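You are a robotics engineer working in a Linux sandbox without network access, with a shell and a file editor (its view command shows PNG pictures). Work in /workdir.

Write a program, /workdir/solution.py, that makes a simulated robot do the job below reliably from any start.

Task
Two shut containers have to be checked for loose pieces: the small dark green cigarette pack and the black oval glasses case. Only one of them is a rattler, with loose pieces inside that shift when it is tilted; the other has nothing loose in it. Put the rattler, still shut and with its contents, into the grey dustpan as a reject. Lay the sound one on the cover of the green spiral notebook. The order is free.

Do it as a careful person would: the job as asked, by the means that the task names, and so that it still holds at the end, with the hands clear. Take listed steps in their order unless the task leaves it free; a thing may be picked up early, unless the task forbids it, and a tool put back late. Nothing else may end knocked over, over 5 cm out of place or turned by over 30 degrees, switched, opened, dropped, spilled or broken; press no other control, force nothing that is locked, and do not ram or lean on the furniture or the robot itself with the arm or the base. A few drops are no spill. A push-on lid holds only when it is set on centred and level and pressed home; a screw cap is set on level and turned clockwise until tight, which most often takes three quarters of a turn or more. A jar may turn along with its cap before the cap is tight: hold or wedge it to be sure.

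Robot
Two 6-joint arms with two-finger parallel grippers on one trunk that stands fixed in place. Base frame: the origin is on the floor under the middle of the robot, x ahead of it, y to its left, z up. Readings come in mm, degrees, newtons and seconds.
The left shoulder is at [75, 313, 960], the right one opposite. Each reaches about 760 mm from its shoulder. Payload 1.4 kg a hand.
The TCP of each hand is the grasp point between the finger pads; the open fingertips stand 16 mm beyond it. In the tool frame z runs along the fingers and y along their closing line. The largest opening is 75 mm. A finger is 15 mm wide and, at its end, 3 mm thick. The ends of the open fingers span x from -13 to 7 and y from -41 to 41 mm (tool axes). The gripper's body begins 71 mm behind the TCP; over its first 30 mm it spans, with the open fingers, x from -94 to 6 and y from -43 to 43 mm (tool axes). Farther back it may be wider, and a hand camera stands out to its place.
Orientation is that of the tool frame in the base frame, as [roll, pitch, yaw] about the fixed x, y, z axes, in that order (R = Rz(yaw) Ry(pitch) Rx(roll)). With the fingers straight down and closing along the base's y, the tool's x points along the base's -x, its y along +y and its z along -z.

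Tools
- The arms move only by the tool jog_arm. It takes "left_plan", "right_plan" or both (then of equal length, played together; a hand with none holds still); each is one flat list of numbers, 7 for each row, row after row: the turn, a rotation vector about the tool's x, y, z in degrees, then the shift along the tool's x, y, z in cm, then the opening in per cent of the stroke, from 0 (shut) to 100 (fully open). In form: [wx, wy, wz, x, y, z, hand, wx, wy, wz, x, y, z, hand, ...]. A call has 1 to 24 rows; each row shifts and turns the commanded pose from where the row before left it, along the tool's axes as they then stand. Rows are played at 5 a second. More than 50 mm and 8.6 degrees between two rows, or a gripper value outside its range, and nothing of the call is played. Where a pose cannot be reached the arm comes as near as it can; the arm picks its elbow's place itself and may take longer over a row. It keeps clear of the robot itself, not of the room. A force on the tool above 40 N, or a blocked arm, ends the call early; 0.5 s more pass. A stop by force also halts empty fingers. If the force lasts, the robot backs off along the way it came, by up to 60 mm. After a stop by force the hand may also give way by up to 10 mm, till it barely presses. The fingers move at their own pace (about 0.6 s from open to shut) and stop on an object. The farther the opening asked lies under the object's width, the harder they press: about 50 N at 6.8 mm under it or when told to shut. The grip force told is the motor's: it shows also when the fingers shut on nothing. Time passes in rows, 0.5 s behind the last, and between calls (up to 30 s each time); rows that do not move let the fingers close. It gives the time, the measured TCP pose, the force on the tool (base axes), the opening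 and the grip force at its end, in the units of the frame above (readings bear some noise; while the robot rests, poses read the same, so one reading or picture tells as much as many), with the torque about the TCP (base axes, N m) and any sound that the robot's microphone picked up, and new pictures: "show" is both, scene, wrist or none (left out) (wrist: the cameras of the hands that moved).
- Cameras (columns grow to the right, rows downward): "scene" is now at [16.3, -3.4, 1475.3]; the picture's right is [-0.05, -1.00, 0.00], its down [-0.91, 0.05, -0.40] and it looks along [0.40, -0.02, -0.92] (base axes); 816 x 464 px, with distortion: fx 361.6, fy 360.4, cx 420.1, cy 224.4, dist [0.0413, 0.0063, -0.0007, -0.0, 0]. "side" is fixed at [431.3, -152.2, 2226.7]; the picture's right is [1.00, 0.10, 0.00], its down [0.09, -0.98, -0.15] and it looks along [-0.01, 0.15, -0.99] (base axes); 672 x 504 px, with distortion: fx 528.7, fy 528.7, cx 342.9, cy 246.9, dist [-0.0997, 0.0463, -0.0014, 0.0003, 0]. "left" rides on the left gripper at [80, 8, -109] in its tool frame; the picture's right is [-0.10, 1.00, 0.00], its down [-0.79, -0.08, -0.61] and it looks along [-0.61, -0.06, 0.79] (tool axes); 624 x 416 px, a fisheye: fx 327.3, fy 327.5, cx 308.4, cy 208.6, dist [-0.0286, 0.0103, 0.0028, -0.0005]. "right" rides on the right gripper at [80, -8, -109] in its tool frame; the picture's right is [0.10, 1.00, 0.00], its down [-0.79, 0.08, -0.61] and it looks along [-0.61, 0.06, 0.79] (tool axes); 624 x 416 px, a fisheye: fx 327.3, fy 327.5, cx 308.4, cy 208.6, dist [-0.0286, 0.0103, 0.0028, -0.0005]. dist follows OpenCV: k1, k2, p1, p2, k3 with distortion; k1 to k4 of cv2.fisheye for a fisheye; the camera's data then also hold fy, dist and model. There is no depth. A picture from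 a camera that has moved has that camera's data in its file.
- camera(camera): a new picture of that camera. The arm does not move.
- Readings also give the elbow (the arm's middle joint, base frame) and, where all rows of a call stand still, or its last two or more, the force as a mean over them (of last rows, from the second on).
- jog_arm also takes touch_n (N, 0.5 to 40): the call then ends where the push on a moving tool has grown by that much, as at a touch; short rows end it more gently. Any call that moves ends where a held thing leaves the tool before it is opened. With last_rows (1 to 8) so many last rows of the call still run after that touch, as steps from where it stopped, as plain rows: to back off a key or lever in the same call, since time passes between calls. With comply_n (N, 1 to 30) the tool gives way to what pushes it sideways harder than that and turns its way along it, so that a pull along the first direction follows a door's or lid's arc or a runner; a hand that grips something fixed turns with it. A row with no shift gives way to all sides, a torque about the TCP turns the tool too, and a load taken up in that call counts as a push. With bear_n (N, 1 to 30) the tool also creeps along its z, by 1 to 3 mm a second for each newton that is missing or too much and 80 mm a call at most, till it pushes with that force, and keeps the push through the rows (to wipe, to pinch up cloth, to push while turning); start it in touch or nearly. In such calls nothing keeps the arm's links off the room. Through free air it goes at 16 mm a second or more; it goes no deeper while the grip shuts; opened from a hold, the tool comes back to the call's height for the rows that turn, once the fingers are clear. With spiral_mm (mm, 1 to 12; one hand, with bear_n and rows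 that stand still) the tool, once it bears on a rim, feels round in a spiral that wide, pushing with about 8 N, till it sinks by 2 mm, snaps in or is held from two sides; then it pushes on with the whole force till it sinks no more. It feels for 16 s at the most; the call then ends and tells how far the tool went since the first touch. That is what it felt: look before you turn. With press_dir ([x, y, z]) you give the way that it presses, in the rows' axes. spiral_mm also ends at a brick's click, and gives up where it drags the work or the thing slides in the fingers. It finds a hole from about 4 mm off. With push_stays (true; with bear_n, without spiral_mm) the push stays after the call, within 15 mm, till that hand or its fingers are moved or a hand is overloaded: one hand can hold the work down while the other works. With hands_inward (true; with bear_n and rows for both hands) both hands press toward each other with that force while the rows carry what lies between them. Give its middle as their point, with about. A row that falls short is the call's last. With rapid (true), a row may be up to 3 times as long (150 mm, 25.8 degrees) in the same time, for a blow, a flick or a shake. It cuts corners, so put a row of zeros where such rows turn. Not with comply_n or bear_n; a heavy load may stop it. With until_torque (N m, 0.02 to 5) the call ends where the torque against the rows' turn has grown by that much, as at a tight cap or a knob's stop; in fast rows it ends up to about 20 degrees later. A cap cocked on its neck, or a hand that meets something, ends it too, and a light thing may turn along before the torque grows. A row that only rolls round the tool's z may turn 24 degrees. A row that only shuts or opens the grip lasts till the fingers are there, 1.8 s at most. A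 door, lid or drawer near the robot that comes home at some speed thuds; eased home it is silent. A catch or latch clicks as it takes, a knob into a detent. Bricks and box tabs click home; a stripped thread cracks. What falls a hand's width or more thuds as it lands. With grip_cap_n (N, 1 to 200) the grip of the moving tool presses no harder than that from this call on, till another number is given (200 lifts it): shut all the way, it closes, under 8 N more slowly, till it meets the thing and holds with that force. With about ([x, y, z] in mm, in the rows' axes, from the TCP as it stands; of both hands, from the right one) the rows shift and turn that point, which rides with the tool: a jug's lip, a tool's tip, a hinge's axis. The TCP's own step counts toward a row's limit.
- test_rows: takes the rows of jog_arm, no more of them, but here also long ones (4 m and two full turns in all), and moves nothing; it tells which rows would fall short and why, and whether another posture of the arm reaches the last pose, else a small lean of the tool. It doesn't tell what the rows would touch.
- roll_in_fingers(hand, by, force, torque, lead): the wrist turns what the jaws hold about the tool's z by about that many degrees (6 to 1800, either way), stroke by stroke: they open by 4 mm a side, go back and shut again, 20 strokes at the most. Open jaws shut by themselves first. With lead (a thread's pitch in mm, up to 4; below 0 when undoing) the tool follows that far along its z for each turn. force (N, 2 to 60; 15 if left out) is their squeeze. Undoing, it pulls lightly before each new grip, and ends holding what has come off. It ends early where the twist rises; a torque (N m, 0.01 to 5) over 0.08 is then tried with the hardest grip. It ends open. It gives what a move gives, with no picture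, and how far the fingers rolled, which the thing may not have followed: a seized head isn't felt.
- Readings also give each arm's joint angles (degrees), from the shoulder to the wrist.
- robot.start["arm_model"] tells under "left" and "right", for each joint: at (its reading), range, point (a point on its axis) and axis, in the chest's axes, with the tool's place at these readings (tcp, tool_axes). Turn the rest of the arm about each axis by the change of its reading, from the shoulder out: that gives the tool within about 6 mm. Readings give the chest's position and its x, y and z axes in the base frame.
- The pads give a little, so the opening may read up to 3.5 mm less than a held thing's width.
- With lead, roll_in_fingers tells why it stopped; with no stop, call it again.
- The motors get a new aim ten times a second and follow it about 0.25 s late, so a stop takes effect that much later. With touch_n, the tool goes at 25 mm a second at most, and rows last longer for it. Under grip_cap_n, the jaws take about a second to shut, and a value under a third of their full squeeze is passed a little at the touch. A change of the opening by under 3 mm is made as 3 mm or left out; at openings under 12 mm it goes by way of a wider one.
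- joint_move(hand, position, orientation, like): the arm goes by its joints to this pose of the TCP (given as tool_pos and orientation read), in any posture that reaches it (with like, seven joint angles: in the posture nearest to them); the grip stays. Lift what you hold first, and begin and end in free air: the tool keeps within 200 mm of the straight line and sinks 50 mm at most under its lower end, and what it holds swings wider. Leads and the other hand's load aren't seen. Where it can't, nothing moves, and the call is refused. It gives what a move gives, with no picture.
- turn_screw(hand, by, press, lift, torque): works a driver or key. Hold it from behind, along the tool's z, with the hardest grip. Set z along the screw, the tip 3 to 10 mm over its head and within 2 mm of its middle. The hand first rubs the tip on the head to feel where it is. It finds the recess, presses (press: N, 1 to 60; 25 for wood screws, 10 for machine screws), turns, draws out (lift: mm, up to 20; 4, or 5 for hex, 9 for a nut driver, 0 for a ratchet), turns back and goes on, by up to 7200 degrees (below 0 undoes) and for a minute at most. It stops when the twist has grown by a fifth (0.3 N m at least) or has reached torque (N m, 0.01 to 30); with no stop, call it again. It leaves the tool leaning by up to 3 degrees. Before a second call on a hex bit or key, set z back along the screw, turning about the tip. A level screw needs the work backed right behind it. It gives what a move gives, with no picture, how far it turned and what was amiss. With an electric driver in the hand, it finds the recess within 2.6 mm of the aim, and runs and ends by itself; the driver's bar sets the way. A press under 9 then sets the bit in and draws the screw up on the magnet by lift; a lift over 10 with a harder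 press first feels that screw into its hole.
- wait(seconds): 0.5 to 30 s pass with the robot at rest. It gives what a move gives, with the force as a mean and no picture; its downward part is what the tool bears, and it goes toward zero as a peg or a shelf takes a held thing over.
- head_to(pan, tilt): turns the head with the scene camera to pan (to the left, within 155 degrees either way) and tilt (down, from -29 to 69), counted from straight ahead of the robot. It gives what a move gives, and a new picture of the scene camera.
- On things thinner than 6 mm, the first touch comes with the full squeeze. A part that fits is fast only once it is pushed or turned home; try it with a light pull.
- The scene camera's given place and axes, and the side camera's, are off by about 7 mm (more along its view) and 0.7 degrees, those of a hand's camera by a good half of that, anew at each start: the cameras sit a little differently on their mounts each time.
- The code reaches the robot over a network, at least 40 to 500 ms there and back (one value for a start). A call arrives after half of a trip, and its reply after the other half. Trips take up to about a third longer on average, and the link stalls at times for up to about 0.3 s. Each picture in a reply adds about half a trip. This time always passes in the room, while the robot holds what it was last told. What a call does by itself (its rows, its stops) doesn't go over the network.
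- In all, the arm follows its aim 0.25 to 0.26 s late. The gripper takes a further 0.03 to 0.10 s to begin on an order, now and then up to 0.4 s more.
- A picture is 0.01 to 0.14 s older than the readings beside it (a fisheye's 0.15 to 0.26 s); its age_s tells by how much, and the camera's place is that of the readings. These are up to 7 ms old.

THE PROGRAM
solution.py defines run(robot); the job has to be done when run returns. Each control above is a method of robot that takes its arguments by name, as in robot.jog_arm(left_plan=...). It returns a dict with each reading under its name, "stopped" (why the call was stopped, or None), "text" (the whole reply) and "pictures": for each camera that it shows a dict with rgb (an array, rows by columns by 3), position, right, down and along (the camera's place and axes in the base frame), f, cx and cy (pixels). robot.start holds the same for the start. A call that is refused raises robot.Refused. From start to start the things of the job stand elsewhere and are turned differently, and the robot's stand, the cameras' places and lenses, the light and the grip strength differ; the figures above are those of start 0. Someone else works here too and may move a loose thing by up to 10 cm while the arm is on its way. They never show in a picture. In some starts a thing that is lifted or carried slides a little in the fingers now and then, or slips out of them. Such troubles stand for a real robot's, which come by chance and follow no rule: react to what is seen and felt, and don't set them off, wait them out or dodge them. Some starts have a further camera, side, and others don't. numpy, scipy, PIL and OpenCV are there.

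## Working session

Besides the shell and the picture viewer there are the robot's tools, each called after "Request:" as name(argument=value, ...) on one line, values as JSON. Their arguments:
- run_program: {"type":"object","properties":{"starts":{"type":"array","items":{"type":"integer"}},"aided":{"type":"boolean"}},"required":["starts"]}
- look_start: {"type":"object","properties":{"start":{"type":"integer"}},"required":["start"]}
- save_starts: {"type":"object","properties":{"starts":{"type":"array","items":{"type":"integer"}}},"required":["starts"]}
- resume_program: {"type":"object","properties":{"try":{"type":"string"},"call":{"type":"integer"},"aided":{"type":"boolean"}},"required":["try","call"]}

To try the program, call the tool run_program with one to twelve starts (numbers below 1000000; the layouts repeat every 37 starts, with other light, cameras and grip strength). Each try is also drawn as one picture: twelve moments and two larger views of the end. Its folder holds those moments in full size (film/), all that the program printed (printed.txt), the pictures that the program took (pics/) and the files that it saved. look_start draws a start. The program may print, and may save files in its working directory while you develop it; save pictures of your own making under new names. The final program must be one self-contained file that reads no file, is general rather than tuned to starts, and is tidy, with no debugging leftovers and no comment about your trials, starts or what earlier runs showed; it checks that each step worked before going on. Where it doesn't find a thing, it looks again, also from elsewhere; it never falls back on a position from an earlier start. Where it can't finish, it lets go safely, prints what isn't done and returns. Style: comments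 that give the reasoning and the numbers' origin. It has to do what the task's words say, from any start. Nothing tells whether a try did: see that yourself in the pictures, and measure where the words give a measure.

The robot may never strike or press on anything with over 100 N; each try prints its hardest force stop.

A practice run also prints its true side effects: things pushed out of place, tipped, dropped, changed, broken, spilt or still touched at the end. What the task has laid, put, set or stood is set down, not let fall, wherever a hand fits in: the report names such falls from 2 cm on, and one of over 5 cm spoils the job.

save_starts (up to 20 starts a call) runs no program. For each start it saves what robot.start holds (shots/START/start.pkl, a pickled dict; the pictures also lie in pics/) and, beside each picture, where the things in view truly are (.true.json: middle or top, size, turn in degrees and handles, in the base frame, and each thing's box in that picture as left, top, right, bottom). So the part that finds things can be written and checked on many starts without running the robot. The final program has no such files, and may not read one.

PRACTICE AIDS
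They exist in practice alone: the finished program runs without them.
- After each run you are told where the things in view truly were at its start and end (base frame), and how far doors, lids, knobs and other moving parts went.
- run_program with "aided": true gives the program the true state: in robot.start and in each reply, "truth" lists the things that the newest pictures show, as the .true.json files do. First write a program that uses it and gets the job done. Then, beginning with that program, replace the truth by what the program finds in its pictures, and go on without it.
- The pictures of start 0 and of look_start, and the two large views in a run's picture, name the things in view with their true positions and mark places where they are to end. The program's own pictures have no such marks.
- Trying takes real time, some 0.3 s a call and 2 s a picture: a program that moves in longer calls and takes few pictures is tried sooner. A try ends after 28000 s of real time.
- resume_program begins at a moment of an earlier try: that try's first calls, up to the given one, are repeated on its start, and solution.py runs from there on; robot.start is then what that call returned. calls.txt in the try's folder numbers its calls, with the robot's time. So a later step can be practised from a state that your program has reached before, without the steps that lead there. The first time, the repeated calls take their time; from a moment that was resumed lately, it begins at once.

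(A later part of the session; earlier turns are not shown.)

View /workdir/dev/m2.png

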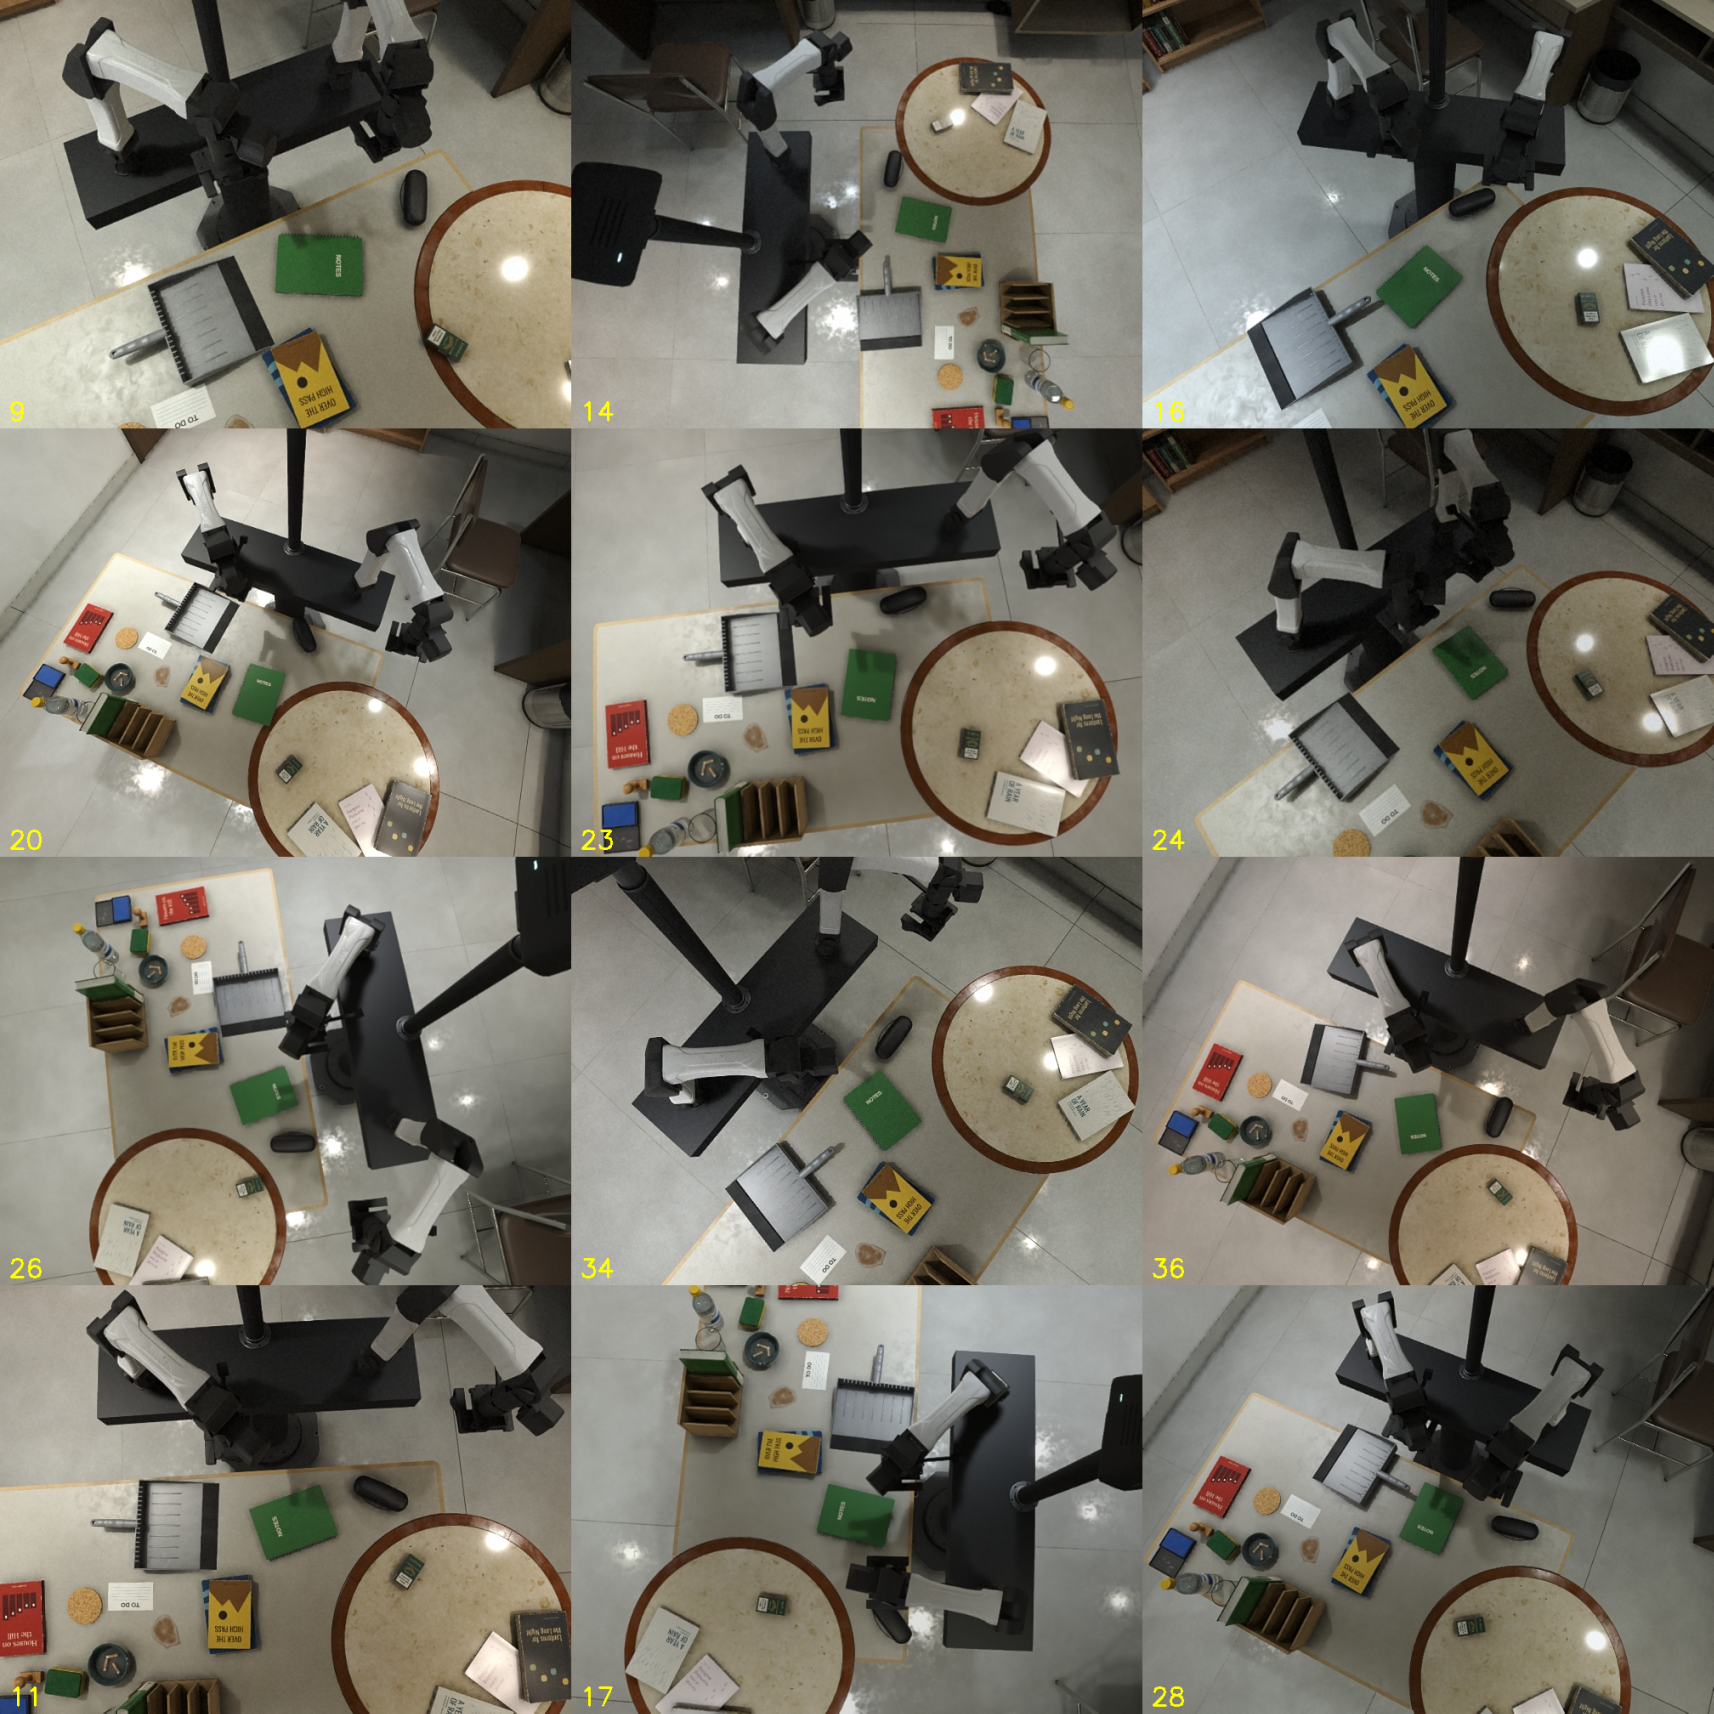

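```bash
cd /workdir; cat > dev/kin.py <<'E'
import pickle, numpy as np
for s in [0,5,16]:
  d=pickle.load(open(f'shots/{s}/start.pkl','rb'))
  for h in ['left','right']:
    m=d['arm_model'][h]; P=np.array(m['point']); A=np.array(m['axis']); q=np.array(m['at']); T=np.array(m['tcp']); R=np.array(m['tool_axes']).T
    def dist(i,j):
        v=P[j]-P[i]; v-=A[i]*(v@A[i]); return v
    u=dist(1,3); f=dist(3,4)
    rad=np.cross(A[1],[0,0,1])
    n=np.cross(A[4],A[5]); 
    # intersection j6/j7
    t=np.linalg.lstsq(np.c_[A[5],-A[6]],P[6]-P[5],rcond=None)[0]; W=P[5]+A[5]*t[0]
    w=W-P[4]
    ang=lambda v: np.degrees(np.arctan2(v@rad,v[2]))
    print(s,h,q,'sh',(P[1]-P[0])@rad, 'u %.1f %.2f f %.1f %.2f w %.1f %.2f lat %.1f'%(np.linalg.norm(u),ang(u)-q[1],np.linalg.norm(f),ang(f)-q[1]-q[3],np.linalg.norm(w),ang(w)-q[1]-q[3]-q[4],(W-P[0])@A[1]), 'tcp',np.round(R.T@(T-W),1), 'az',np.degrees(np.arctan2(rad[1],rad[0])))
E
python3 dev/kin.py
cat > solution.py <<'E'
import numpy as np
from scipy.spatial.transform import Rotation as Rot
def run(robot):
    print([a for a in dir(robot) if not a.startswith('_')])
    r=robot.jog_arm(left_plan=[0,0,0,0,0,0,100]*2)
    print(r['text']); print({k:type(v) for k,v in r.items()})
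    def show(tag,r): print(tag, r['time_s'], r['left_tool_pos'], r['left_orientation'], r['left_contact_force'], r['left_joint angles'], r['left_width'], r['stopped'])
    for i in range(2):
        show('zero',robot.jog_arm(left_plan=[0,0,0,0,0,0,100]*2))
    show('fwd',robot.jog_arm(left_plan=[0,0,0,-4,0,0,100]*4))
    for i in range(2):
        show('zero',robot.jog_arm(left_plan=[0,0,0,0,0,0,100]*2))
    for i in range(5):
        show('down2mm',robot.jog_arm(left_plan=[0,0,0,0,0,0.2,100]))
    for i in range(5):
        show('up2mm',robot.jog_arm(left_plan=[0,0,0,0,0,-0.2,100]))
    for i in range(5):
        show('y2mm',robot.jog_arm(left_plan=[0,0,0,0,0.2,0,100]))
    for i in range(5):
        show('x2mm',robot.jog_arm(left_plan=[0,0,0,0.2,0,0,100]))
    r=robot.joint_move(hand='left',position=[400,250,950],orientation=[180,0,180]); show('jm',r); print(r['text'])
    show('zero',robot.jog_arm(left_plan=[0,0,0,0,0,0,100]*2))
    r=robot.test_rows(left_plan=[0,0,0,-40,0,0,100]); print(r['text'])
    r=robot.jog_arm(left_plan=[0,0,0,0,0,0,0]*1,show='both'); print(r['text'], list(r['pictures']))
    r=robot.joint_move(hand='right',position=[150,-560,1000],orientation=[180,0,110]); print(r['text'])
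    r=robot.joint_move(hand='left',position=[150,560,1000],orientation=[180,0,-110]); print(r['text'])
    r=robot.head_to(pan=0,tilt=55); print(r['text'])
    r=robot.camera(camera='side'); print(r['text'])
E
```

```text
0 left [-39.58   4.03   0.    96.74  78.96  90.51 -39.61] sh 19.961219999999997 u 264.0 0.01 f 252.3 -13.77 w 74.1 0.03 lat 0.0 tcp [ 44.   -0.  166.2] az 39.58329081652452
0 right [41.41 11.45  0.   87.89 80.55 90.25 41.2 ] sh 19.981799999999993 u 264.0 0.01 f 252.3 -13.77 w 74.0 -0.01 lat 0.1 tcp [ 4.400e+01 -1.000e-01  1.663e+02] az 41.41229365435877
5 left [-40.88   4.83   0.    95.97  78.98  90.57 -40.51] sh 19.99106000000001 u 264.0 -0.01 f 252.3 -13.75 w 74.0 0.02 lat -0.1 tcp [4.400e+01 1.000e-01 1.663e+02] az 40.88032326442738
5 right [44.15 17.26  0.   80.44 81.8  90.33 44.05] sh 19.941599999999983 u 264.0 0.01 f 252.3 -13.78 w 74.1 -0.03 lat -0.0 tcp [ 44.   -0.  166.3] az 44.149135135269724
16 left [12.09  7.85  0.   92.23 79.98 89.75 12.17] sh 20.04435999999999 u 264.0 -0.01 f 252.2 -13.76 w 74.0 -360.03 lat 0.0 tcp [ 44.   -0.  166.3] az -12.087553785731549
16 right [43.99 16.9   0.   80.96 81.93 90.16 43.79] sh 20.014299999999988 u 264.0 -0.00 f 252.3 -13.75 w 73.9 -0.02 lat 0.0 tcp [ 44.   -0.  166.4] az 43.995198260633444
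```

Request:
run_program(starts=[0], aided=true)

```text
start 0: the program ran to its end; ended at 34 s after 34 calls; force stops 0; side effects: none; picture: runs/003_start0/film.png
truly, at the start (base frame, mm): cigarette pack middle [619.0, 269.0, 753.0], turned -146.0 degrees; dustpan middle [423.0, -243.0, 775.0], turned 80.0 degrees; glasses case middle [372.0, 119.0, 763.0], turned -6.0 degrees; notebook middle [658.0, 85.0, 749.0], turned -7.0 degrees
truly, at the end (base frame, mm): cigarette pack middle [619.0, 269.0, 753.0], turned -146.0 degrees; dustpan middle [423.0, -243.0, 775.0], turned 80.0 degrees; glasses case middle [372.0, 119.0, 763.0], turned -6.0 degrees; notebook middle [658.0, 85.0, 749.0], turned -7.0 degrees
truly, parts that move: cigarette pack lid turns from 0 (shut) to 150 (open) degrees: -0 at the start, -0 to -0 on the way, -0 at the end
75.0
right_grasp_force: 0.2
right_joint angles: [41.4, 11.5, 0.0, 87.9, 80.6, 90.3, 41.2]
right_elbow: [114.1, -252.0, 1219.1]
left joints allow a turn about the tool's z of: [130.0, -110.0]
chest position: [-0.0, -0.1, 960.2]
chest axes: [[1.0, 0.0, 0.0], [0.0, 1.0, 0.0], [0.0, 0.0, 1.0]]
head pan, tilt: [-3.1, 66.2] ['scene', 'left']
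time_s: 30.3
left_tool_pos: [400.2, 248.1, 946.4]
left_orientation: [-180.0, -0.5, 179.8]
left_contact_force: [4.6, -1.7, 1.1]
left_moment: [0.0, 0.03, -0.01]
left_width: 0.0
left_grasp_force: 38.5
left_joint angles: [7.6, 26.5, 0.0, 79.5, 74.5, 89.9, 7.5]
left_elbow: [196.1, 282.0, 1196.0]
right_tool_pos: [150.6, -562.9, 1000.0]
right_orientation: [-179.7, 0.6, 110.2]
right_contact_force: [2.4, -3.1, 2.4]
right_moment: [-0.03, 0.05, -0.05]
right_width: 75.0
right_grasp_force: 0.0
right_joint angles: [-70.7, 10.5, 0.0, 88.4, 80.4, 90.3, -0.9]
right_elbow: [83.0, -364.0, 1220.0]
chest position: [-0.0, -0.1, 960.2]
chest axes: [[1.0, -0.0001, 0.0], [0.0001, 1.0, 0.0], [0.0, 0.0, 1.0]]
head pan, tilt: [-3.1, 66.2]
time_s: 32.0
left_tool_pos: [150.7, 562.3, 998.0]
left_orientation: [179.6, 0.1, -110.1]
left_contact_force: [3.2, 7.0, 2.8]
left_moment: [0.01, 0.08, 0.0]
left_width: 0.0
left_grasp_force: 38.4
left_joint angles: [-70.6, 10.9, 0.0, 88.6, 80.5, 90.4, -0.7]
left_elbow: [83.1, 365.9, 1218.9]
right_tool_pos: [150.7, -562.7, 1000.0]
right_orientation: [-179.7, 0.5, 110.2]
right_contact_force: [1.1, -2.6, 1.6]
right_moment: [-0.05, 0.02, -0.01]
right_width: 75.0
right_grasp_force: 0.1
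right_joint angles: [-70.6, 10.5, 0.0, 88.4, 80.5, 90.3, -0.8]
right_elbow: [83.0, -364.0, 1220.0]
chest position: [-0.0, -0.1, 960.2]
chest axes: [[1.0, 0.0002, 0.0], [-0.0002, 1.0, 0.0], [0.0, 0.0, 1.0]]
head pan, tilt: [-3.1, 66.2]
time_s: 33.3
left_tool_pos: [150.7, 561.9, 997.8]
left_orientation: [179.6, 0.0, -110.1]
left_contact_force: [2.2, 3.0, 1.6]
left_moment: [0.02, 0.01, 0.02]
left_width: 0.0
left_grasp_force: 38.8
left_joint angles: [-70.6, 10.9, 0.0, 88.7, 80.5, 90.4, -0.7]
left_elbow: [83.1, 365.9, 1218.9]
right_tool_pos: [150.6, -562.7, 1000.0]
right_orientation: [-179.7, 0.5, 110.2]
right_contact_force: [1.3, -2.7, 1.0]
right_moment: [-0.05, -0.04, -0.02]
right_width: 75.0
right_grasp_force: 0.1
right_joint angles: [-70.6, 10.5, 0.0, 88.5, 80.5, 90.3, -0.8]
right_elbow: [83.0, -364.0, 1220.0]
chest position: [-0.0, -0.1, 960.2]
chest axes: [[1.0, 0.0, 0.0], [0.0, 1.0, 0.0], [0.0, 0.0, 1.0]]
head pan, tilt: [-0.1, 55.0]
taken
```

```bash
cd /workdir; ls runs/003_start0 runs/003_start0/*/; head -120 runs/003_start0/printed.txt | cut -c1-900 | grep -v -e '^right_' -e '^chest' -e '^head'; head -5 runs/003_start0/calls.txt
```

```text
runs/003_start0:
calls.txt
film
film.png
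pics
printed.txt
solution.py

runs/003_start0/film/:
00_0s.png
01_6s.png
02_6s.png
03_11s.png
04_16s.png
05_22s.png
06_22s.png
07_27s.png
08_28s.png
09_33s.png
10_33s.png
11_34s.png

runs/003_start0/pics/:
000_left.json
000_left.png
000_right.json
000_right.png
000_scene.json
000_scene.png
000_side.json
000_side.png
035_left.json
035_left.png
035_scene.json
035_scene.png
038_scene.json
038_scene.png
039_side.json
039_side.png
['Refused', 'start']
time_s: 1.1
left_tool_pos: [240.0, 486.9, 996.1]
left_orientation: [179.4, -0.1, -180.0]
left_contact_force: [1.1, 0.3, -0.4]
left_mean force: [0.07, -0.03, 0.0]
left_moment: [-0.01, 0.0, 0.04]
left_width: 75.0
left_grasp_force: 0.2
left_joint angles: [-39.6, 4.0, 0.0, 96.7, 78.9, 90.5, -39.6]
left_elbow: [90.0, 325.1, 1222.9]
left joints allow a turn about the tool's z of: [80.0, -170.0]
{'stopped': <class 'NoneType'>, 'text': <class 'str'>, 'time_s': <class 'float'>, 'left_tool_pos': <class 'list'>, 'left_orientation': <class 'list'>, 'left_contact_force': <class 'list'>, 'left_mean force': <class 'list'>, 'left_moment': <class 'list'>, 'left_width': <class 'float'>, 'left_grasp_force': <class 'float'>, 'left_joint angles': <class 'list'>, 'left_elbow': <class 'list'>, 'right_tool_pos': <class 'list'>, 'right_orientation': <class 'list'>, 'right_contact_force': <class 'list'>, 'right_mean force': <class 'list'>, 'right_moment': <class 'list'>, 'right_width': <class 'float'>, 'right_grasp_force': <class 'float'>, 'right_joint angles': <class 'list'>, 'right_elbow': <class 'list'>, "left joints allow a turn about the tool's z of": <class 'list'>, 'chest position': <class 'list'>, 'chest axes': <class 'list'>, 'head pan, tilt': <class 'list'>, 'truth': <class 'list'>, 'pic
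zero 2.1 [240.0, 486.9, 996.1] [179.4, -0.1, -180.0] [-0.3, -0.3, 0.5] [-39.6, 4.0, 0.0, 96.7, 78.9, 90.5, -39.6] 75.0 None
zero 3.2 [240.0, 486.9, 996.1] [179.4, -0.1, -180.0] [-1.1, -0.4, -0.5] [-39.6, 4.0, 0.0, 96.7, 78.9, 90.5, -39.6] 75.0 None
fwd 4.7 [390.1, 490.7, 993.6] [178.4, 2.4, 179.9] [-8.4, -4.8, -5.4] [-26.9, 32.3, 0.0, 59.5, 85.4, 90.3, -26.9] 75.0 None
zero 5.7 [390.6, 491.0, 994.4] [178.3, 2.6, 179.9] [-6.6, -2.3, -3.4] [-26.9, 32.3, 0.0, 59.3, 85.3, 90.3, -26.9] 75.0 None
zero 6.8 [390.7, 491.0, 994.4] [178.3, 2.6, 179.9] [-5.8, -1.8, -4.3] [-26.9, 32.3, 0.0, 59.3, 85.3, 90.3, -26.9] 75.0 None
down2mm 7.7 [389.7, 490.7, 993.2] [178.5, 2.3, 179.9] [-0.7, 1.3, 0.3] [-26.9, 32.3, 0.0, 59.6, 85.4, 90.3, -27.0] 75.0 None
down2mm 8.5 [386.9, 489.6, 989.8] [178.9, 1.5, -180.0] [1.4, 1.5, 0.6] [-26.9, 32.3, 0.0, 60.4, 85.4, 90.3, -27.0] 75.0 None
down2mm 9.4 [385.5, 489.1, 987.8] [179.1, 1.1, -180.0] [2.2, 1.4, 0.4] [-27.0, 32.4, 0.0, 60.9, 85.3, 90.3, -27.0] 75.0 None
down2mm 10.3 [383.5, 488.0, 985.3] [179.4, 0.5, 180.0] [3.0, 2.4, 1.4] [-26.9, 32.4, 0.0, 61.6, 85.3, 90.3, -27.0] 75.0 None
down2mm 11.1 [381.1, 487.4, 981.8] [179.7, -0.2, 180.0] [6.8, 3.9, 2.8] [-27.0, 32.4, 0.0, 62.5, 85.2, 90.3, -27.0] 75.0 None
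up2mm 12.0 [380.8, 486.8, 981.8] [179.8, -0.4, 180.0] [-1.7, -0.5, -1.8] [-27.0, 32.4, 0.0, 62.5, 85.4, 90.3, -27.0] 75.0 None
up2mm 12.9 [381.4, 486.8, 983.2] [179.7, -0.2, 179.9] [-4.7, -2.7, -5.0] [-26.9, 32.4, 0.0, 62.2, 85.4, 90.3, -27.0] 75.0 None
up2mm 13.8 [383.6, 488.5, 986.3] [179.3, 0.6, -180.0] [-1.5, -1.5, -3.8] [-27.0, 32.3, 0.0, 61.4, 85.4, 90.3, -27.0] 75.0 None
up2mm 14.6 [386.0, 489.9, 989.5] [178.9, 1.4, -180.0] [-4.9, -3.0, -3.5] [-27.0, 32.3, 0.0, 60.6, 85.4, 90.3, -27.0] 75.0 None
up2mm 15.5 [388.4, 491.4, 992.9] [178.5, 2.1, -179.9] [-4.3, -1.4, -3.7] [-27.1, 32.3, 0.0, 59.7, 85.4, 90.3, -27.0] 75.0 None
y2mm 16.4 [388.7, 492.3, 993.6] [178.4, 2.3, -179.9] [-5.0, -2.8, -3.5] [-27.2, 32.3, 0.0, 59.5, 85.4, 90.4, -27.0] 75.0 None
y2mm 17.3 [388.6, 492.7, 993.7] [178.4, 2.3, -179.9] [-2.1, -1.9, -2.8] [-27.2, 32.3, 0.0, 59.5, 85.4, 90.4, -27.1] 75.0 None
y2mm 18.1 [388.1, 494.4, 993.7] [178.4, 2.4, 180.0] [-4.5, -3.6, -3.8] [-27.5, 32.3, 0.0, 59.5, 85.4, 90.4, -27.4] 75.0 None
y2mm 19.0 [388.4, 496.9, 995.2] [178.2, 2.7, -180.0] [-6.3, -3.2, -4.2] [-27.7, 32.3, 0.0, 59.0, 85.4, 90.4, -27.7] 75.0 None
y2mm 19.9 [390.1, 499.7, 994.7] [178.0, 2.9, -180.0] [-7.1, -4.5, -4.7] [-28.0, 32.8, 0.0, 58.4, 85.3, 90.4, -27.9] 75.0 None
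x2mm 20.7 [389.1, 500.4, 994.5] [178.1, 2.8, 180.0] [4.4, 1.3, 1.4] [-28.1, 32.8, 0.0, 58.4, 85.4, 90.4, -28.1] 75.0 None
x2mm 21.6 [386.7, 500.1, 991.9] [178.4, 2.1, -180.0] [3.5, 1.4, 0.6] [-28.2, 32.8, 0.0, 59.1, 85.4, 90.4, -28.2] 75.0 None
x2mm 22.5 [383.0, 500.5, 989.2] [178.8, 1.4, 180.0] [5.5, 2.8, 1.0] [-28.5, 32.8, 0.0, 59.9, 85.5, 90.4, -28.5] 75.0 None
x2mm 23.3 [380.3, 500.2, 990.1] [178.8, 1.3, 180.0] [8.8, 5.1, 2.7] [-28.6, 32.2, 0.0, 60.5, 85.5, 90.4, -28.6] 75.0 None
x2mm 24.2 [377.5, 499.3, 990.3] [179.0, 1.0, 180.0] [5.1, 2.4, 1.6] [-28.7, 31.8, 0.0, 61.3, 85.6, 90.4, -28.7] 75.0 None
jm 25.5 [401.4, 247.8, 948.0] [180.0, -0.2, 179.8] [7.4, -2.1, 1.9] [7.7, 26.5, 0.0, 79.1, 74.6, 90.0, 7.5] 75.0 None
time_s: 25.5
left_tool_pos: [401.4, 247.8, 948.0]
left_orientation: [180.0, -0.2, 179.8]
left_contact_force: [7.4, -2.1, 1.9]
left_moment: [-0.05, 0.0, -0.07]
left_width: 75.0
left_grasp_force: 0.0
left_joint angles: [7.7, 26.5, 0.0, 79.1, 74.6, 90.0, 7.5]
left_elbow: [197.1, 281.1, 1196.1]
zero 26.6 [401.2, 247.6, 947.9] [180.0, -0.3, 179.8] [5.2, -1.3, 0.8] [7.7, 26.6, 0.0, 79.1, 74.7, 89.9, 7.5] 75.0 None
left hand would fall short: row 1 (row 1: joint 4 at its end (1 is at the shoulder); short by 325.0 mm and 0.0 degrees; no clear posture reaches the last pose from here)
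time_s: 28.0
left_tool_pos: [400.3, 248.1, 946.4]
left_orientation: [-180.0, -0.5, 179.8]
left_contact_force: [5.3, -1.0, 1.0]
left_mean force: [6.66, -1.52, 1.33]
left_moment: [0.02, 0.06, -0.04]
left_width: 0.0
left_grasp_force: 38.8
left_joint angles: [7.7, 26.5, 0.0, 79.5, 74.5, 89.9, 7.5]
left_elbow: [196.1, 282.0, 1196.0]
left joints allow a turn about the tool's z of: [130.0, -110.0]
time_s: 30.3
left_tool_pos: [400.2, 248.1, 946.4]
left_orientation: [-180.0, -0.5, 179.8]
left_contact_force: [4.6, -1.7, 1.1]
left_moment: [0.0, 0.03, -0.01]
left_width: 0.0
left_grasp_force: 38.5
left_joint angles: [7.6, 26.5, 0.0, 79.5, 74.5, 89.9, 7.5]
left_elbow: [196.1, 282.0, 1196.0]
time_s: 32.0
left_tool_pos: [150.7, 562.3, 998.0]
left_orientation: [179.6, 0.1, -110.1]
left_contact_force: [3.2, 7.0, 2.8]
1 1.1 s jog_arm
2 2.1 s jog_arm
3 3.2 s jog_arm
4 4.7 s jog_arm
5 5.7 s jog_arm
```

View /workdir/runs/003_start0/film.png

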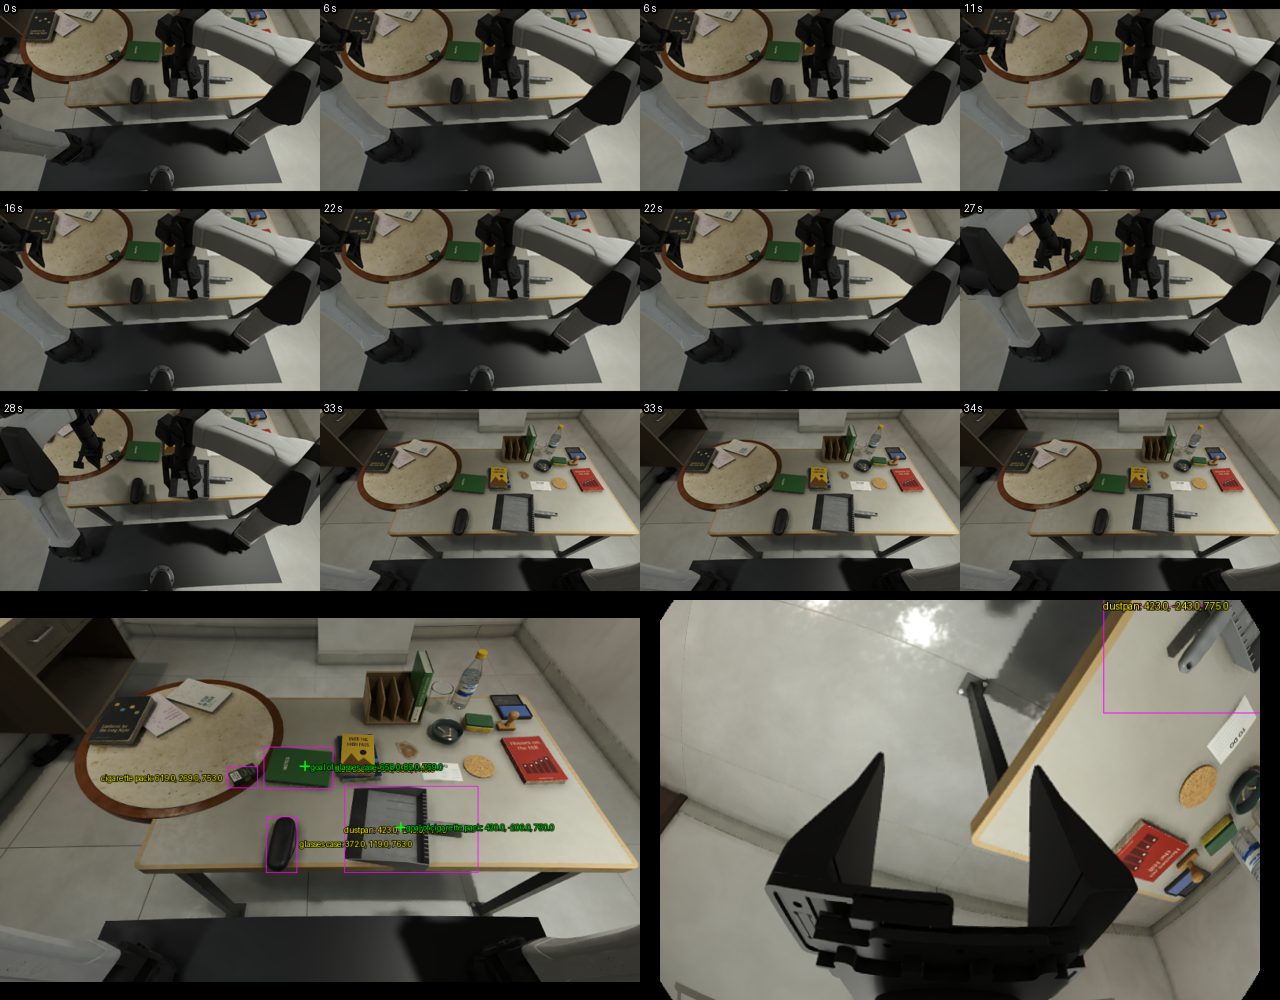

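```bash
cd /workdir
cat > dev/lib0.py <<'E'
import pickle, time
import cv2
import numpy as np
from scipy.spatial.transform import Rotation as Rot

DESK = 743.0
UPPER, FORE, FORE_BEND, WRIST, SH_OUT = 264.0, 252.3, np.radians(13.76), 74.0, 20.0
TCP_OFF = np.array([44.0, 0.0, 166.3])
LO = np.radians([-148, -88, 2, -88, -88, -118]); HI = np.radians([148, 118, 175, 88, 88, 118])

def rx(a): c, s = np.cos(a), np.sin(a); return np.array([[1, 0, 0], [0, c, -s], [0, s, c]])
def ry(a): c, s = np.cos(a), np.sin(a); return np.array([[c, 0, s], [0, 1, 0], [-s, 0, c]])
def rz(a): c, s = np.cos(a), np.sin(a); return np.array([[c, -s, 0], [s, c, 0], [0, 0, 1]])
def pose(p, R):
    T = np.eye(4); T[:3, :3] = R; T[:3, 3] = p; return T
def wrap(a): return (a + np.pi) % (2 * np.pi) - np.pi
def grip_rot(heading, lean): return rz(heading) @ ry(np.pi - lean)

class Arm:
    def __init__(self, robot, side):
        self.robot, self.side = robot, side
        self.sg = -1.0 if side == 'left' else 1.0
        self.root = np.array([60.0, -300.0 * self.sg, 960.0])
        self.r = robot.start
        self.cmd = self.pose
        self.grip = 100.0
        self.log = []
    def get(self, k): return self.r[self.side + '_' + k]
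    @property
    def pose(self): return pose(self.get('tool_pos'), Rot.from_euler('xyz', self.get('orientation'), degrees=True).as_matrix())
    @property
    def q(self):
        j = np.radians(self.get('joint angles')); s = self.sg
        return np.array([s * j[0], j[1], j[3], j[4], s * (j[5] - np.pi / 2), s * j[6]])
    def chain(self, q):
        A = rz(q[0]); up = np.array([0, 0, 1.0])
        sh = self.root + A[:, 0] * SH_OUT
        el = sh + A @ ry(q[1]) @ up * UPPER
        wr = el + A @ ry(q[1] + q[2] - FORE_BEND) @ up * FORE
        B = A @ ry(q[1] + q[2] + q[3]); wp = wr + B[:, 2] * WRIST
        R = B @ rx(q[4]) @ rz(q[5])
        return [self.root, sh, el, wr, wp, wp], [up, A[:, 1], A[:, 1], A[:, 1], B[:, 0], R[:, 2]], pose(wp + R @ TCP_OFF, R)
    def fk(self, q): return self.chain(q)[2]
    def jac(self, q):
        P, A, T = self.chain(q)
        return np.array([np.r_[np.cross(a, T[:3, 3] - p) / 1000, a] for p, a in zip(P, A)]).T
    def ik(self, T):
        R = T[:3, :3]; w = T[:3, 3] - R @ TCP_OFF - self.root
        a = np.arctan2(w[1], w[0]); M = rz(-a) @ R
        phi = np.arctan2(M[0, 2], M[2, 2]) % (2 * np.pi)
        r = np.hypot(w[0], w[1]) - SH_OUT - WRIST * np.sin(phi); z = w[2] - WRIST * np.cos(phi)
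        c = (r * r + z * z - UPPER ** 2 - FORE ** 2) / (2 * UPPER * FORE)
        if abs(c) > 1: return None
        e = np.arccos(c); s = np.arctan2(r, z) - np.arctan2(FORE * np.sin(e), UPPER + FORE * c); e += FORE_BEND
        return np.array([a, s, e, phi - s - e, -np.arcsin(M[1, 2]), np.arctan2(M[1, 0], M[1, 1])])
    def ok(self, T, m=3):
        q = self.ik(T); m = np.radians(m)
        return q is not None and (q > LO + m).all() and (q < HI - m).all()
    def play(self, path, tag='', **kw):
        rows = []; T = self.cmd
        for N in path:
            D = np.linalg.inv(T) @ N
            rows.append([*np.degrees(Rot.from_matrix(D[:3, :3]).as_rotvec()), *(D[:3, 3] / 10), self.grip]); T = N
        for i in range(0, len(rows), 24):
            k = dict(kw)
            if i + 24 < len(rows): k.pop('show', None)
            self.r = self.robot.jog_arm(**{self.side + '_plan': [float(v) for row in rows[i:i + 24] for v in row]}, **k)
            self.cmd = path[min(i + 24, len(rows)) - 1]
            self.note(tag)
        return self.r
    def note(self, tag):
        r = self.r
        self.log.append(dict(tag=tag, cmd=self.cmd.copy(), r={k: v for k, v in r.items()}))
        known = ('time_s', 'left_', 'right_', 'chest', 'head', 'left joints', 'right joints')
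        extra = [l for l in r['text'].split('\n') if not l.startswith(known)]
        print('%s %-8s t%.1f cmd%s err%s F%s w%.1f g%.1f' % (self.side[0], tag, r['time_s'], np.round(self.cmd[:3, 3]), np.round(self.pose[:3, 3] - self.cmd[:3, 3], 1), r.get(self.side + '_mean force', self.get('contact_force')), self.get('width'), self.get('grasp_force')), r['stopped'] or '', *extra)
    def line(self, T, mm=30, deg=6, hold=0, **kw):
        A = self.cmd; v = Rot.from_matrix(A[:3, :3].T @ T[:3, :3]).as_rotvec(); d = T[:3, 3] - A[:3, 3]
        n = max(1, int(np.ceil(max(np.linalg.norm(d) / mm, np.degrees(np.linalg.norm(v)) / deg))))
        return self.play([pose(A[:3, 3] + d * k / n, A[:3, :3] @ Rot.from_rotvec(v * k / n).as_matrix()) for k in range(1, n + 1)] + [T] * hold, **kw)
    def swing(self, T, mm=35, deg=7, hold=0, **kw):
        a, b = self.ik(self.cmd), self.ik(T)
        assert b is not None, T
        n = 1
        while True:
            P = [self.fk(a + (b - a) * k / n) for k in range(n + 1)]
            if all(np.linalg.norm(x[:3, 3] - y[:3, 3]) <= mm and np.degrees(Rot.from_matrix(x[:3, :3].T @ y[:3, :3]).magnitude()) <= deg for x, y in zip(P, P[1:])): break
            n += 1
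        return self.play(P[1:] + [T] * hold, **kw)
    def settle(self, T, n=3, tol=1.5, **kw):
        for _ in range(n):
            dq = self.ik(T) - self.ik(self.pose)
            if np.linalg.norm(self.pose[:3, 3] - T[:3, 3]) < tol: break
            self.line(self.fk(self.ik(self.cmd) + dq), tag='settle', **kw)
    def park(self, **kw):
        return self.swing(self.fk(np.radians([-self.sg * 72, 10, 88, 80, 0, 0])), tag='park', **kw)

def things(r): return {t['name']: t for t in (r['truth']['things'] if isinstance(r['truth'], dict) else r['truth'])}
def dump(*arms):
    pickle.dump({a.side: a.log for a in arms}, open('log.pkl', 'wb'))
E
cat > dev/e2.py <<'E'
def run(robot):
    L, R = Arm(robot, 'left'), Arm(robot, 'right')
    try:
        th = things(robot.start)
        nb = np.array(th['notebook']['centre'])
        R.park()
        for A in (L, R):
            az = np.arctan2(*(nb - A.root)[1::-1])
            for dh, lean, up, back in [(0, 10, 150, 80), (0, 30, 120, 40), (40, 10, 120, 60), (-40, 10, 120, 60), (0, 30, 60, 40), (80, 0, 100, 60), (-80, 0, 100, 60), (0, 0, 60, 80)]:
                T = pose(nb + [0, 0, up] - back * np.array([np.cos(az), np.sin(az), 0]), grip_rot(az + np.radians(dh), np.radians(lean)))
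                if A.ok(T): A.swing(T, hold=4, show='wrist', tag='nb')
                else: print('skip', dh, lean)
            A.swing(pose(A.cmd[:3, 3] + [0, 0, 150], A.cmd[:3, :3]))
            A.park()
        # look at the left gripper from the side
        L.swing(pose([380, 200, 950], grip_rot(0, 0)), hold=3)
        R.swing(pose([380, -60, 1060], grip_rot(np.radians(70), np.radians(45))), hold=3, show='both')
        L.grip = 0
        L.line(L.cmd, hold=5)
        L.r = robot.camera(camera='right'); L.note('pic')
        L.swing(pose([380, 200, 950], grip_rot(np.radians(70), 0)), hold=3)
        L.r = robot.camera(camera='right'); L.note('pic')
    finally:
        dump(L, R)
E
cat dev/lib0.py dev/e2.py > solution.py
```

```text
(no output)
```

Request:
run_program(starts=[9,17], aided=true)

```text
start 9: the program crashed; ended at 84 s after 22 calls; force stops 0; side effects: none; picture: runs/004_start9/film.png
truly, at the start (base frame, mm): cigarette pack middle [762.0, 202.0, 753.0], turned -61.0 degrees; dustpan middle [473.0, -318.0, 775.0], turned 90.0 degrees; glasses case middle [418.0, 340.0, 763.0], turned -34.0 degrees; notebook middle [466.0, 34.0, 749.0], turned -28.0 degrees
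truly, at the end (base frame, mm): cigarette pack middle [762.0, 202.0, 753.0], turned -61.0 degrees; dustpan middle [473.0, -318.0, 775.0], turned 90.0 degrees; glasses case middle [418.0, 340.0, 763.0], turned -34.0 degrees; notebook middle [558.0, 69.0, 749.0], turned -31.0 degrees; cover of the yellow paperback book middle [698.0, -112.0, 775.0], turned to -0.0 degrees (shut 0.0, open 180.0); front half of the yellow paperback book middle [698.0, -112.0, 772.0], turned to -0.0 degrees (shut 0.0, open 180.0); yellow paperback book middle [698.0, -112.0, 765.0], turned -94.0 degrees; cover of the blue paperback book middle [700.0, -115.0, 760.0], turned to -0.0 degrees (shut 0.0, open 180.0); front half of the blue paperback book middle [700.0, -115.0, 756.0], turned to -0.0 degrees (shut 0.0, open 180.0); blue paperback book middle [700.0, -115.0, 747.0], turned -86.0 degrees; index card middle [640.0, -390.0, 745.0], its own corners [[604.0, -325.0, 744.0], [600.0, -452.0, 743.0], [676.0, -455.0, 743.0], [680.0, -328.0, 744.0]], 100% lying open
truly, parts that move: cover of the yellow paperback book turns from 0 (shut) to 180 (open) degrees: -0 at the start, -0 to -0 on the way, -0 at the end; front half of the yellow paperback book turns from 0 (shut) to 180 (open) degrees: -0 at the start, -0 to -0 on the way, -0 at the end; cover of the blue paperback book turns from 0 (shut) to 180 (open) degrees: -0 at the start, -0 to -0 on the way, -0 at the end; front half of the blue paperback book turns from 0 (shut) to 180 (open) degrees: -0 at the start, -0 to -0 on the way, -0 at the end; cigarette pack lid turns from 0 (shut) to 150 (open) degrees: -0 at the start, -0 to -0 on the way, -0 at the end
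g0.0 
l nb       t13.2 cmd[416.  67. 869.] err[-2.2 -2.2  2.8] F[-5.67, 3.1, -0.67] w74.9 g0.0 
l nb       t17.6 cmd[416.  67. 869.] err[0.6 2.8 2.3] F[-3.18, 2.36, -0.39] w74.9 g0.0 
l nb       t21.0 cmd[433.  56. 809.] err[-2.8 -1.1 -5. ] F[4.15, -3.22, -1.21] w74.9 g0.0 
l nb       t25.6 cmd[416.  67. 849.] err[-1.1 -1.8  2.5] F[-6.47, 3.05, -0.22] w74.9 g0.1 
l nb       t31.9 cmd[416.  67. 849.] err[0.5 1.3 0. ] F[-2.4, 2.1, -0.5] w74.9 g0.1 
l nb       t33.5 cmd[416.  67. 849.] err[0.6 1.2 0.1] F[-1.05, 1.28, -0.26] w74.9 g0.0 
l nb       t37.9 cmd[399.  78. 809.] err[-1.9 -0.7  2.6] F[-3.7, 1.76, 0.73] w74.9 g0.1 
l          t40.1 cmd[399.  78. 959.] err[ 0.  -0.7 -7. ] F[-3.4, 2.1, -2.9] w74.9 g0.1 
l park     t45.5 cmd[ 147.  568. 1004.] err[-0.2  0.2 -2.2] F[0.7, 1.7, 1.8] w74.9 g0.1 
r nb       t51.3 cmd[433. -77. 909.] err[-2.6 -1.4  3.8] F[3.0, 1.5, 0.3] w74.9 g0.1 
r nb       t53.4 cmd[404. -17. 899.] err[-1.3 -1.7  3.5] F[-3.47, -2.65, -0.7] w74.9 g0.0 
r nb       t56.1 cmd[435.   9. 869.] err[-0.4 -1.1 -5.1] F[4.05, 3.19, -0.31] w74.9 g0.0 
r nb       t59.4 cmd[420.  -4. 869.] err[ 2.2 -2.7  3.7] F[-6.38, -5.31, -1.13] w74.9 g0.0 
r nb       t63.8 cmd[420.  -4. 869.] err[-1.   1.3  1.8] F[-4.61, -3.37, -0.75] w74.9 g0.0 
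r nb       t67.2 cmd[435.   9. 809.] err[ 0.7 -2.6 -5.3] F[4.86, 3.74, -1.49] w74.9 g0.0 
r nb       t71.8 cmd[420.  -4. 849.] err[-0.2 -1.3  3.8] F[-5.53, -6.17, -0.44] w74.9 g0.1 
r nb       t77.9 cmd[420.  -4. 849.] err[-1.  -0.3 -0.6] F[-3.8, -2.3, -0.8] w74.9 g0.0 
r nb       t79.5 cmd[420.  -4. 849.] err[-0.9 -0.3 -0.6] F[-2.78, -1.96, -0.97] w74.9 g0.0 
r nb       t83.9 cmd[404. -17. 809.] err[ 3.1 -0.4  4.6] F[-0.51, -0.5, 1.11] w74.9 g0.0 
Traceback (most recent call last):
  File "solution.py", line 113, in run
    A.swing(pose(A.cmd[:3, 3] + [0, 0, 150], A.cmd[:3, :3]))
    ~~~~~~~^^^^^^^^^^^^^^^^^^^^^^^^^^^^^^^^^^^^^^^^^^^^^^^^^
  File "solution.py", line 83, in swing
    assert b is not None, T
           ^^^^^^^^^^^^^
AssertionError: [[-7.72259571e-01 -6.35307135e-01  9.45745212e-17  4.04219234e+02]
 [-6.35307135e-01  7.72259571e-01  7.78026849e-17 -1.68245708e+01]
 [-1.22464680e-16  0.00000000e+00 -1.00000000e+00  9.59000000e+02]
 [ 0.00000000e+00  0.00000000e+00  0.00000000e+00  1.00000000e+00]]

start 17: the program crashed; ended at 77 s after 22 calls; force stops 0; side effects: none; picture: runs/004_start17/film.png
truly, at the start (base frame, mm): cigarette pack middle [674.0, 353.0, 753.0], turned 85.0 degrees; dustpan middle [397.0, -299.0, 775.0], turned 86.0 degrees; glasses case middle [313.0, 374.0, 763.0], turned 130.0 degrees; notebook middle [435.0, 72.0, 749.0], turned -100.0 degrees; cigarette pack lid middle [632.0, 357.0, 756.0], turned to -0.0 degrees (shut 0.0, open 150.0); cover of the yellow paperback book middle [648.0, -112.0, 775.0], turned to -0.0 degrees (shut 0.0, open 180.0); front half of the yellow paperback book middle [648.0, -112.0, 772.0], turned to -0.0 degrees (shut 0.0, open 180.0); yellow paperback book middle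 [648.0, -112.0, 765.0], turned -94.0 degrees; cover of the blue paperback book middle [650.0, -115.0, 760.0], turned to -0.0 degrees (shut 0.0, open 180.0); front half of the blue paperback book middle [650.0, -115.0, 756.0], turned to -0.0 degrees (shut 0.0, open 180.0)
truly, at the end (base frame, mm): cigarette pack middle [674.0, 353.0, 753.0], turned 85.0 degrees; dustpan middle [397.0, -299.0, 775.0], turned 86.0 degrees; glasses case middle [313.0, 374.0, 763.0], turned 130.0 degrees; notebook middle [435.0, 72.0, 749.0], turned -100.0 degrees; cover of the yellow paperback book middle [648.0, -112.0, 775.0], turned to -0.0 degrees (shut 0.0, open 180.0); front half of the yellow paperback book middle [648.0, -112.0, 772.0], turned to -0.0 degrees (shut 0.0, open 180.0); yellow paperback book middle [648.0, -112.0, 765.0], turned -94.0 degrees; cover of the blue paperback book middle [650.0, -115.0, 760.0], turned to -0.0 degrees (shut 0.0, open 180.0); front half of the blue paperback book middle [650.0, -115.0, 756.0], turned to -0.0 degrees (shut 0.0, open 180.0); blue paperback book middle [650.0, -115.0, 747.0], turned -86.0 degrees; cigarette pack lid middle [632.0, 357.0, 756.0], turned to -0.0 degrees (shut 0.0, open 150.0); index card middle [590.0, -390.0, 745.0], its own corners [[554.0, -325.0, 744.0], [550.0, -452.0, 743.0], [626.0, -455.0, 743.0], [630.0, -328.0, 744.0]], 100% lying open
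truly, parts that move: cigarette pack lid turns from 0 (shut) to 150 (open) degrees: -0 at the start, -0 to -0 on the way, -0 at the end; cover of the yellow paperback book turns from 0 (shut) to 180 (open) degrees: -0 at the start, -0 to -0 on the way, -0 at the end; front half of the yellow paperback book turns from 0 (shut) to 180 (open) degrees: -0 at the start, -0 to -0 on the way, -0 at the end; cover of the blue paperback book turns from 0 (shut) to 180 (open) degrees: -0 at the start, -0 to -0 on the way, -0 at the end; front half of the blue paperback book turns from 0 (shut) to 180 (open) degrees: -0 at the start, -0 to -0 on the way, -0 at the end
1] w74.9 g0.0 
l nb       t13.2 cmd[384. 103. 869.] err[-1.3 -1.5  2.7] F[-4.12, 1.8, -0.42] w74.9 g0.1 
l nb       t17.2 cmd[384. 103. 869.] err[1.1 1.6 1.6] F[-0.75, 0.55, 0.42] w74.9 g0.3 
l nb       t20.2 cmd[401.  93. 809.] err[-1.9 -1.1 -3.3] F[3.54, -2.38, -1.65] w74.9 g0.0 
l nb       t24.5 cmd[384. 103. 849.] err[-1.   0.1  2.2] F[-4.63, 2.04, -0.11] w74.9 g0.0 
l nb       t30.1 cmd[384. 103. 849.] err[0.5 0.7 1.4] F[1.1, 0.3, 0.6] w74.9 g0.0 
l nb       t31.5 cmd[384. 103. 849.] err[0.5 0.7 1.4] F[0.64, -0.01, 0.26] w74.9 g0.2 
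l nb       t35.5 cmd[367. 114. 809.] err[-0.5 -0.9  2.3] F[-1.31, 0.5, 0.65] w74.9 g0.1 
l          t37.3 cmd[367. 114. 959.] err[ 0.4  0.1 -6. ] F[0.8, 0.2, -1.9] w74.9 g0.0 
l park     t41.8 cmd[ 147.  568. 1004.] err[-0.   3.4 -2.2] F[2.0, 3.6, 3.3] w74.9 g0.0 
r nb       t47.3 cmd[427. -72. 914.] err[-2.2 -1.1  3.6] F[-7.4, -4.4, -2.1] w74.9 g0.1 
r nb       t49.4 cmd[378.  16. 899.] err[-1.   0.1  3.8] F[-1.17, -1.08, 0.04] w74.9 g0.2 
r nb       t51.6 cmd[407.  44. 869.] err[ 0.7  0.2 -4.2] F[4.22, 4.8, 0.19] w74.9 g0.1 
r nb       t54.6 cmd[392.  30. 869.] err[ 2.1 -1.6  3.1] F[-5.8, -5.94, -1.15] w74.9 g0.0 
r nb       t58.6 cmd[392.  30. 869.] err[-0.9  2.3  3.7] F[-2.43, -1.7, 0.0] w74.9 g0.1 
r nb       t61.6 cmd[407.  44. 809.] err[ 0.6 -3.3 -6.1] F[3.98, 4.04, -1.62] w74.9 g0.0 
r nb       t66.0 cmd[392.  30. 849.] err[ 0.6 -0.3  3. ] F[-4.9, -6.13, -0.44] w74.9 g0.2 
r nb       t71.7 cmd[392.  30. 849.] err[-0.5  0.4  0.5] F[-5.0, -2.4, -0.2] w74.9 g0.0 
r nb       t73.0 cmd[392.  30. 849.] err[-0.4  0.4  0.6] F[-4.1, -2.99, -0.85] w74.9 g0.0 
r nb       t77.0 cmd[378.  16. 809.] err[ 0.9 -2.3  3.3] F[-4.83, -5.57, 0.59] w74.9 g0.1 
Traceback (most recent call last):
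  File "solution.py", line 113, in run
    A.swing(pose(A.cmd[:3, 3] + [0, 0, 150], A.cmd[:3, :3]))
    ~~~~~~~^^^^^^^^^^^^^^^^^^^^^^^^^^^^^^^^^^^^^^^^^^^^^^^^^
  File "solution.py", line 83, in swing
    assert b is not None, T
           ^^^^^^^^^^^^^
AssertionError: [[-7.09940842e-01 -7.04261316e-01  8.69426780e-17  3.78204733e+02]
 [-7.04261316e-01  7.09940842e-01  8.62471366e-17  1.56590948e+01]
 [-1.22464680e-16  0.00000000e+00 -1.00000000e+00  9.59000000e+02]
 [ 0.00000000e+00  0.00000000e+00  0.00000000e+00  1.00000000e+00]]
```

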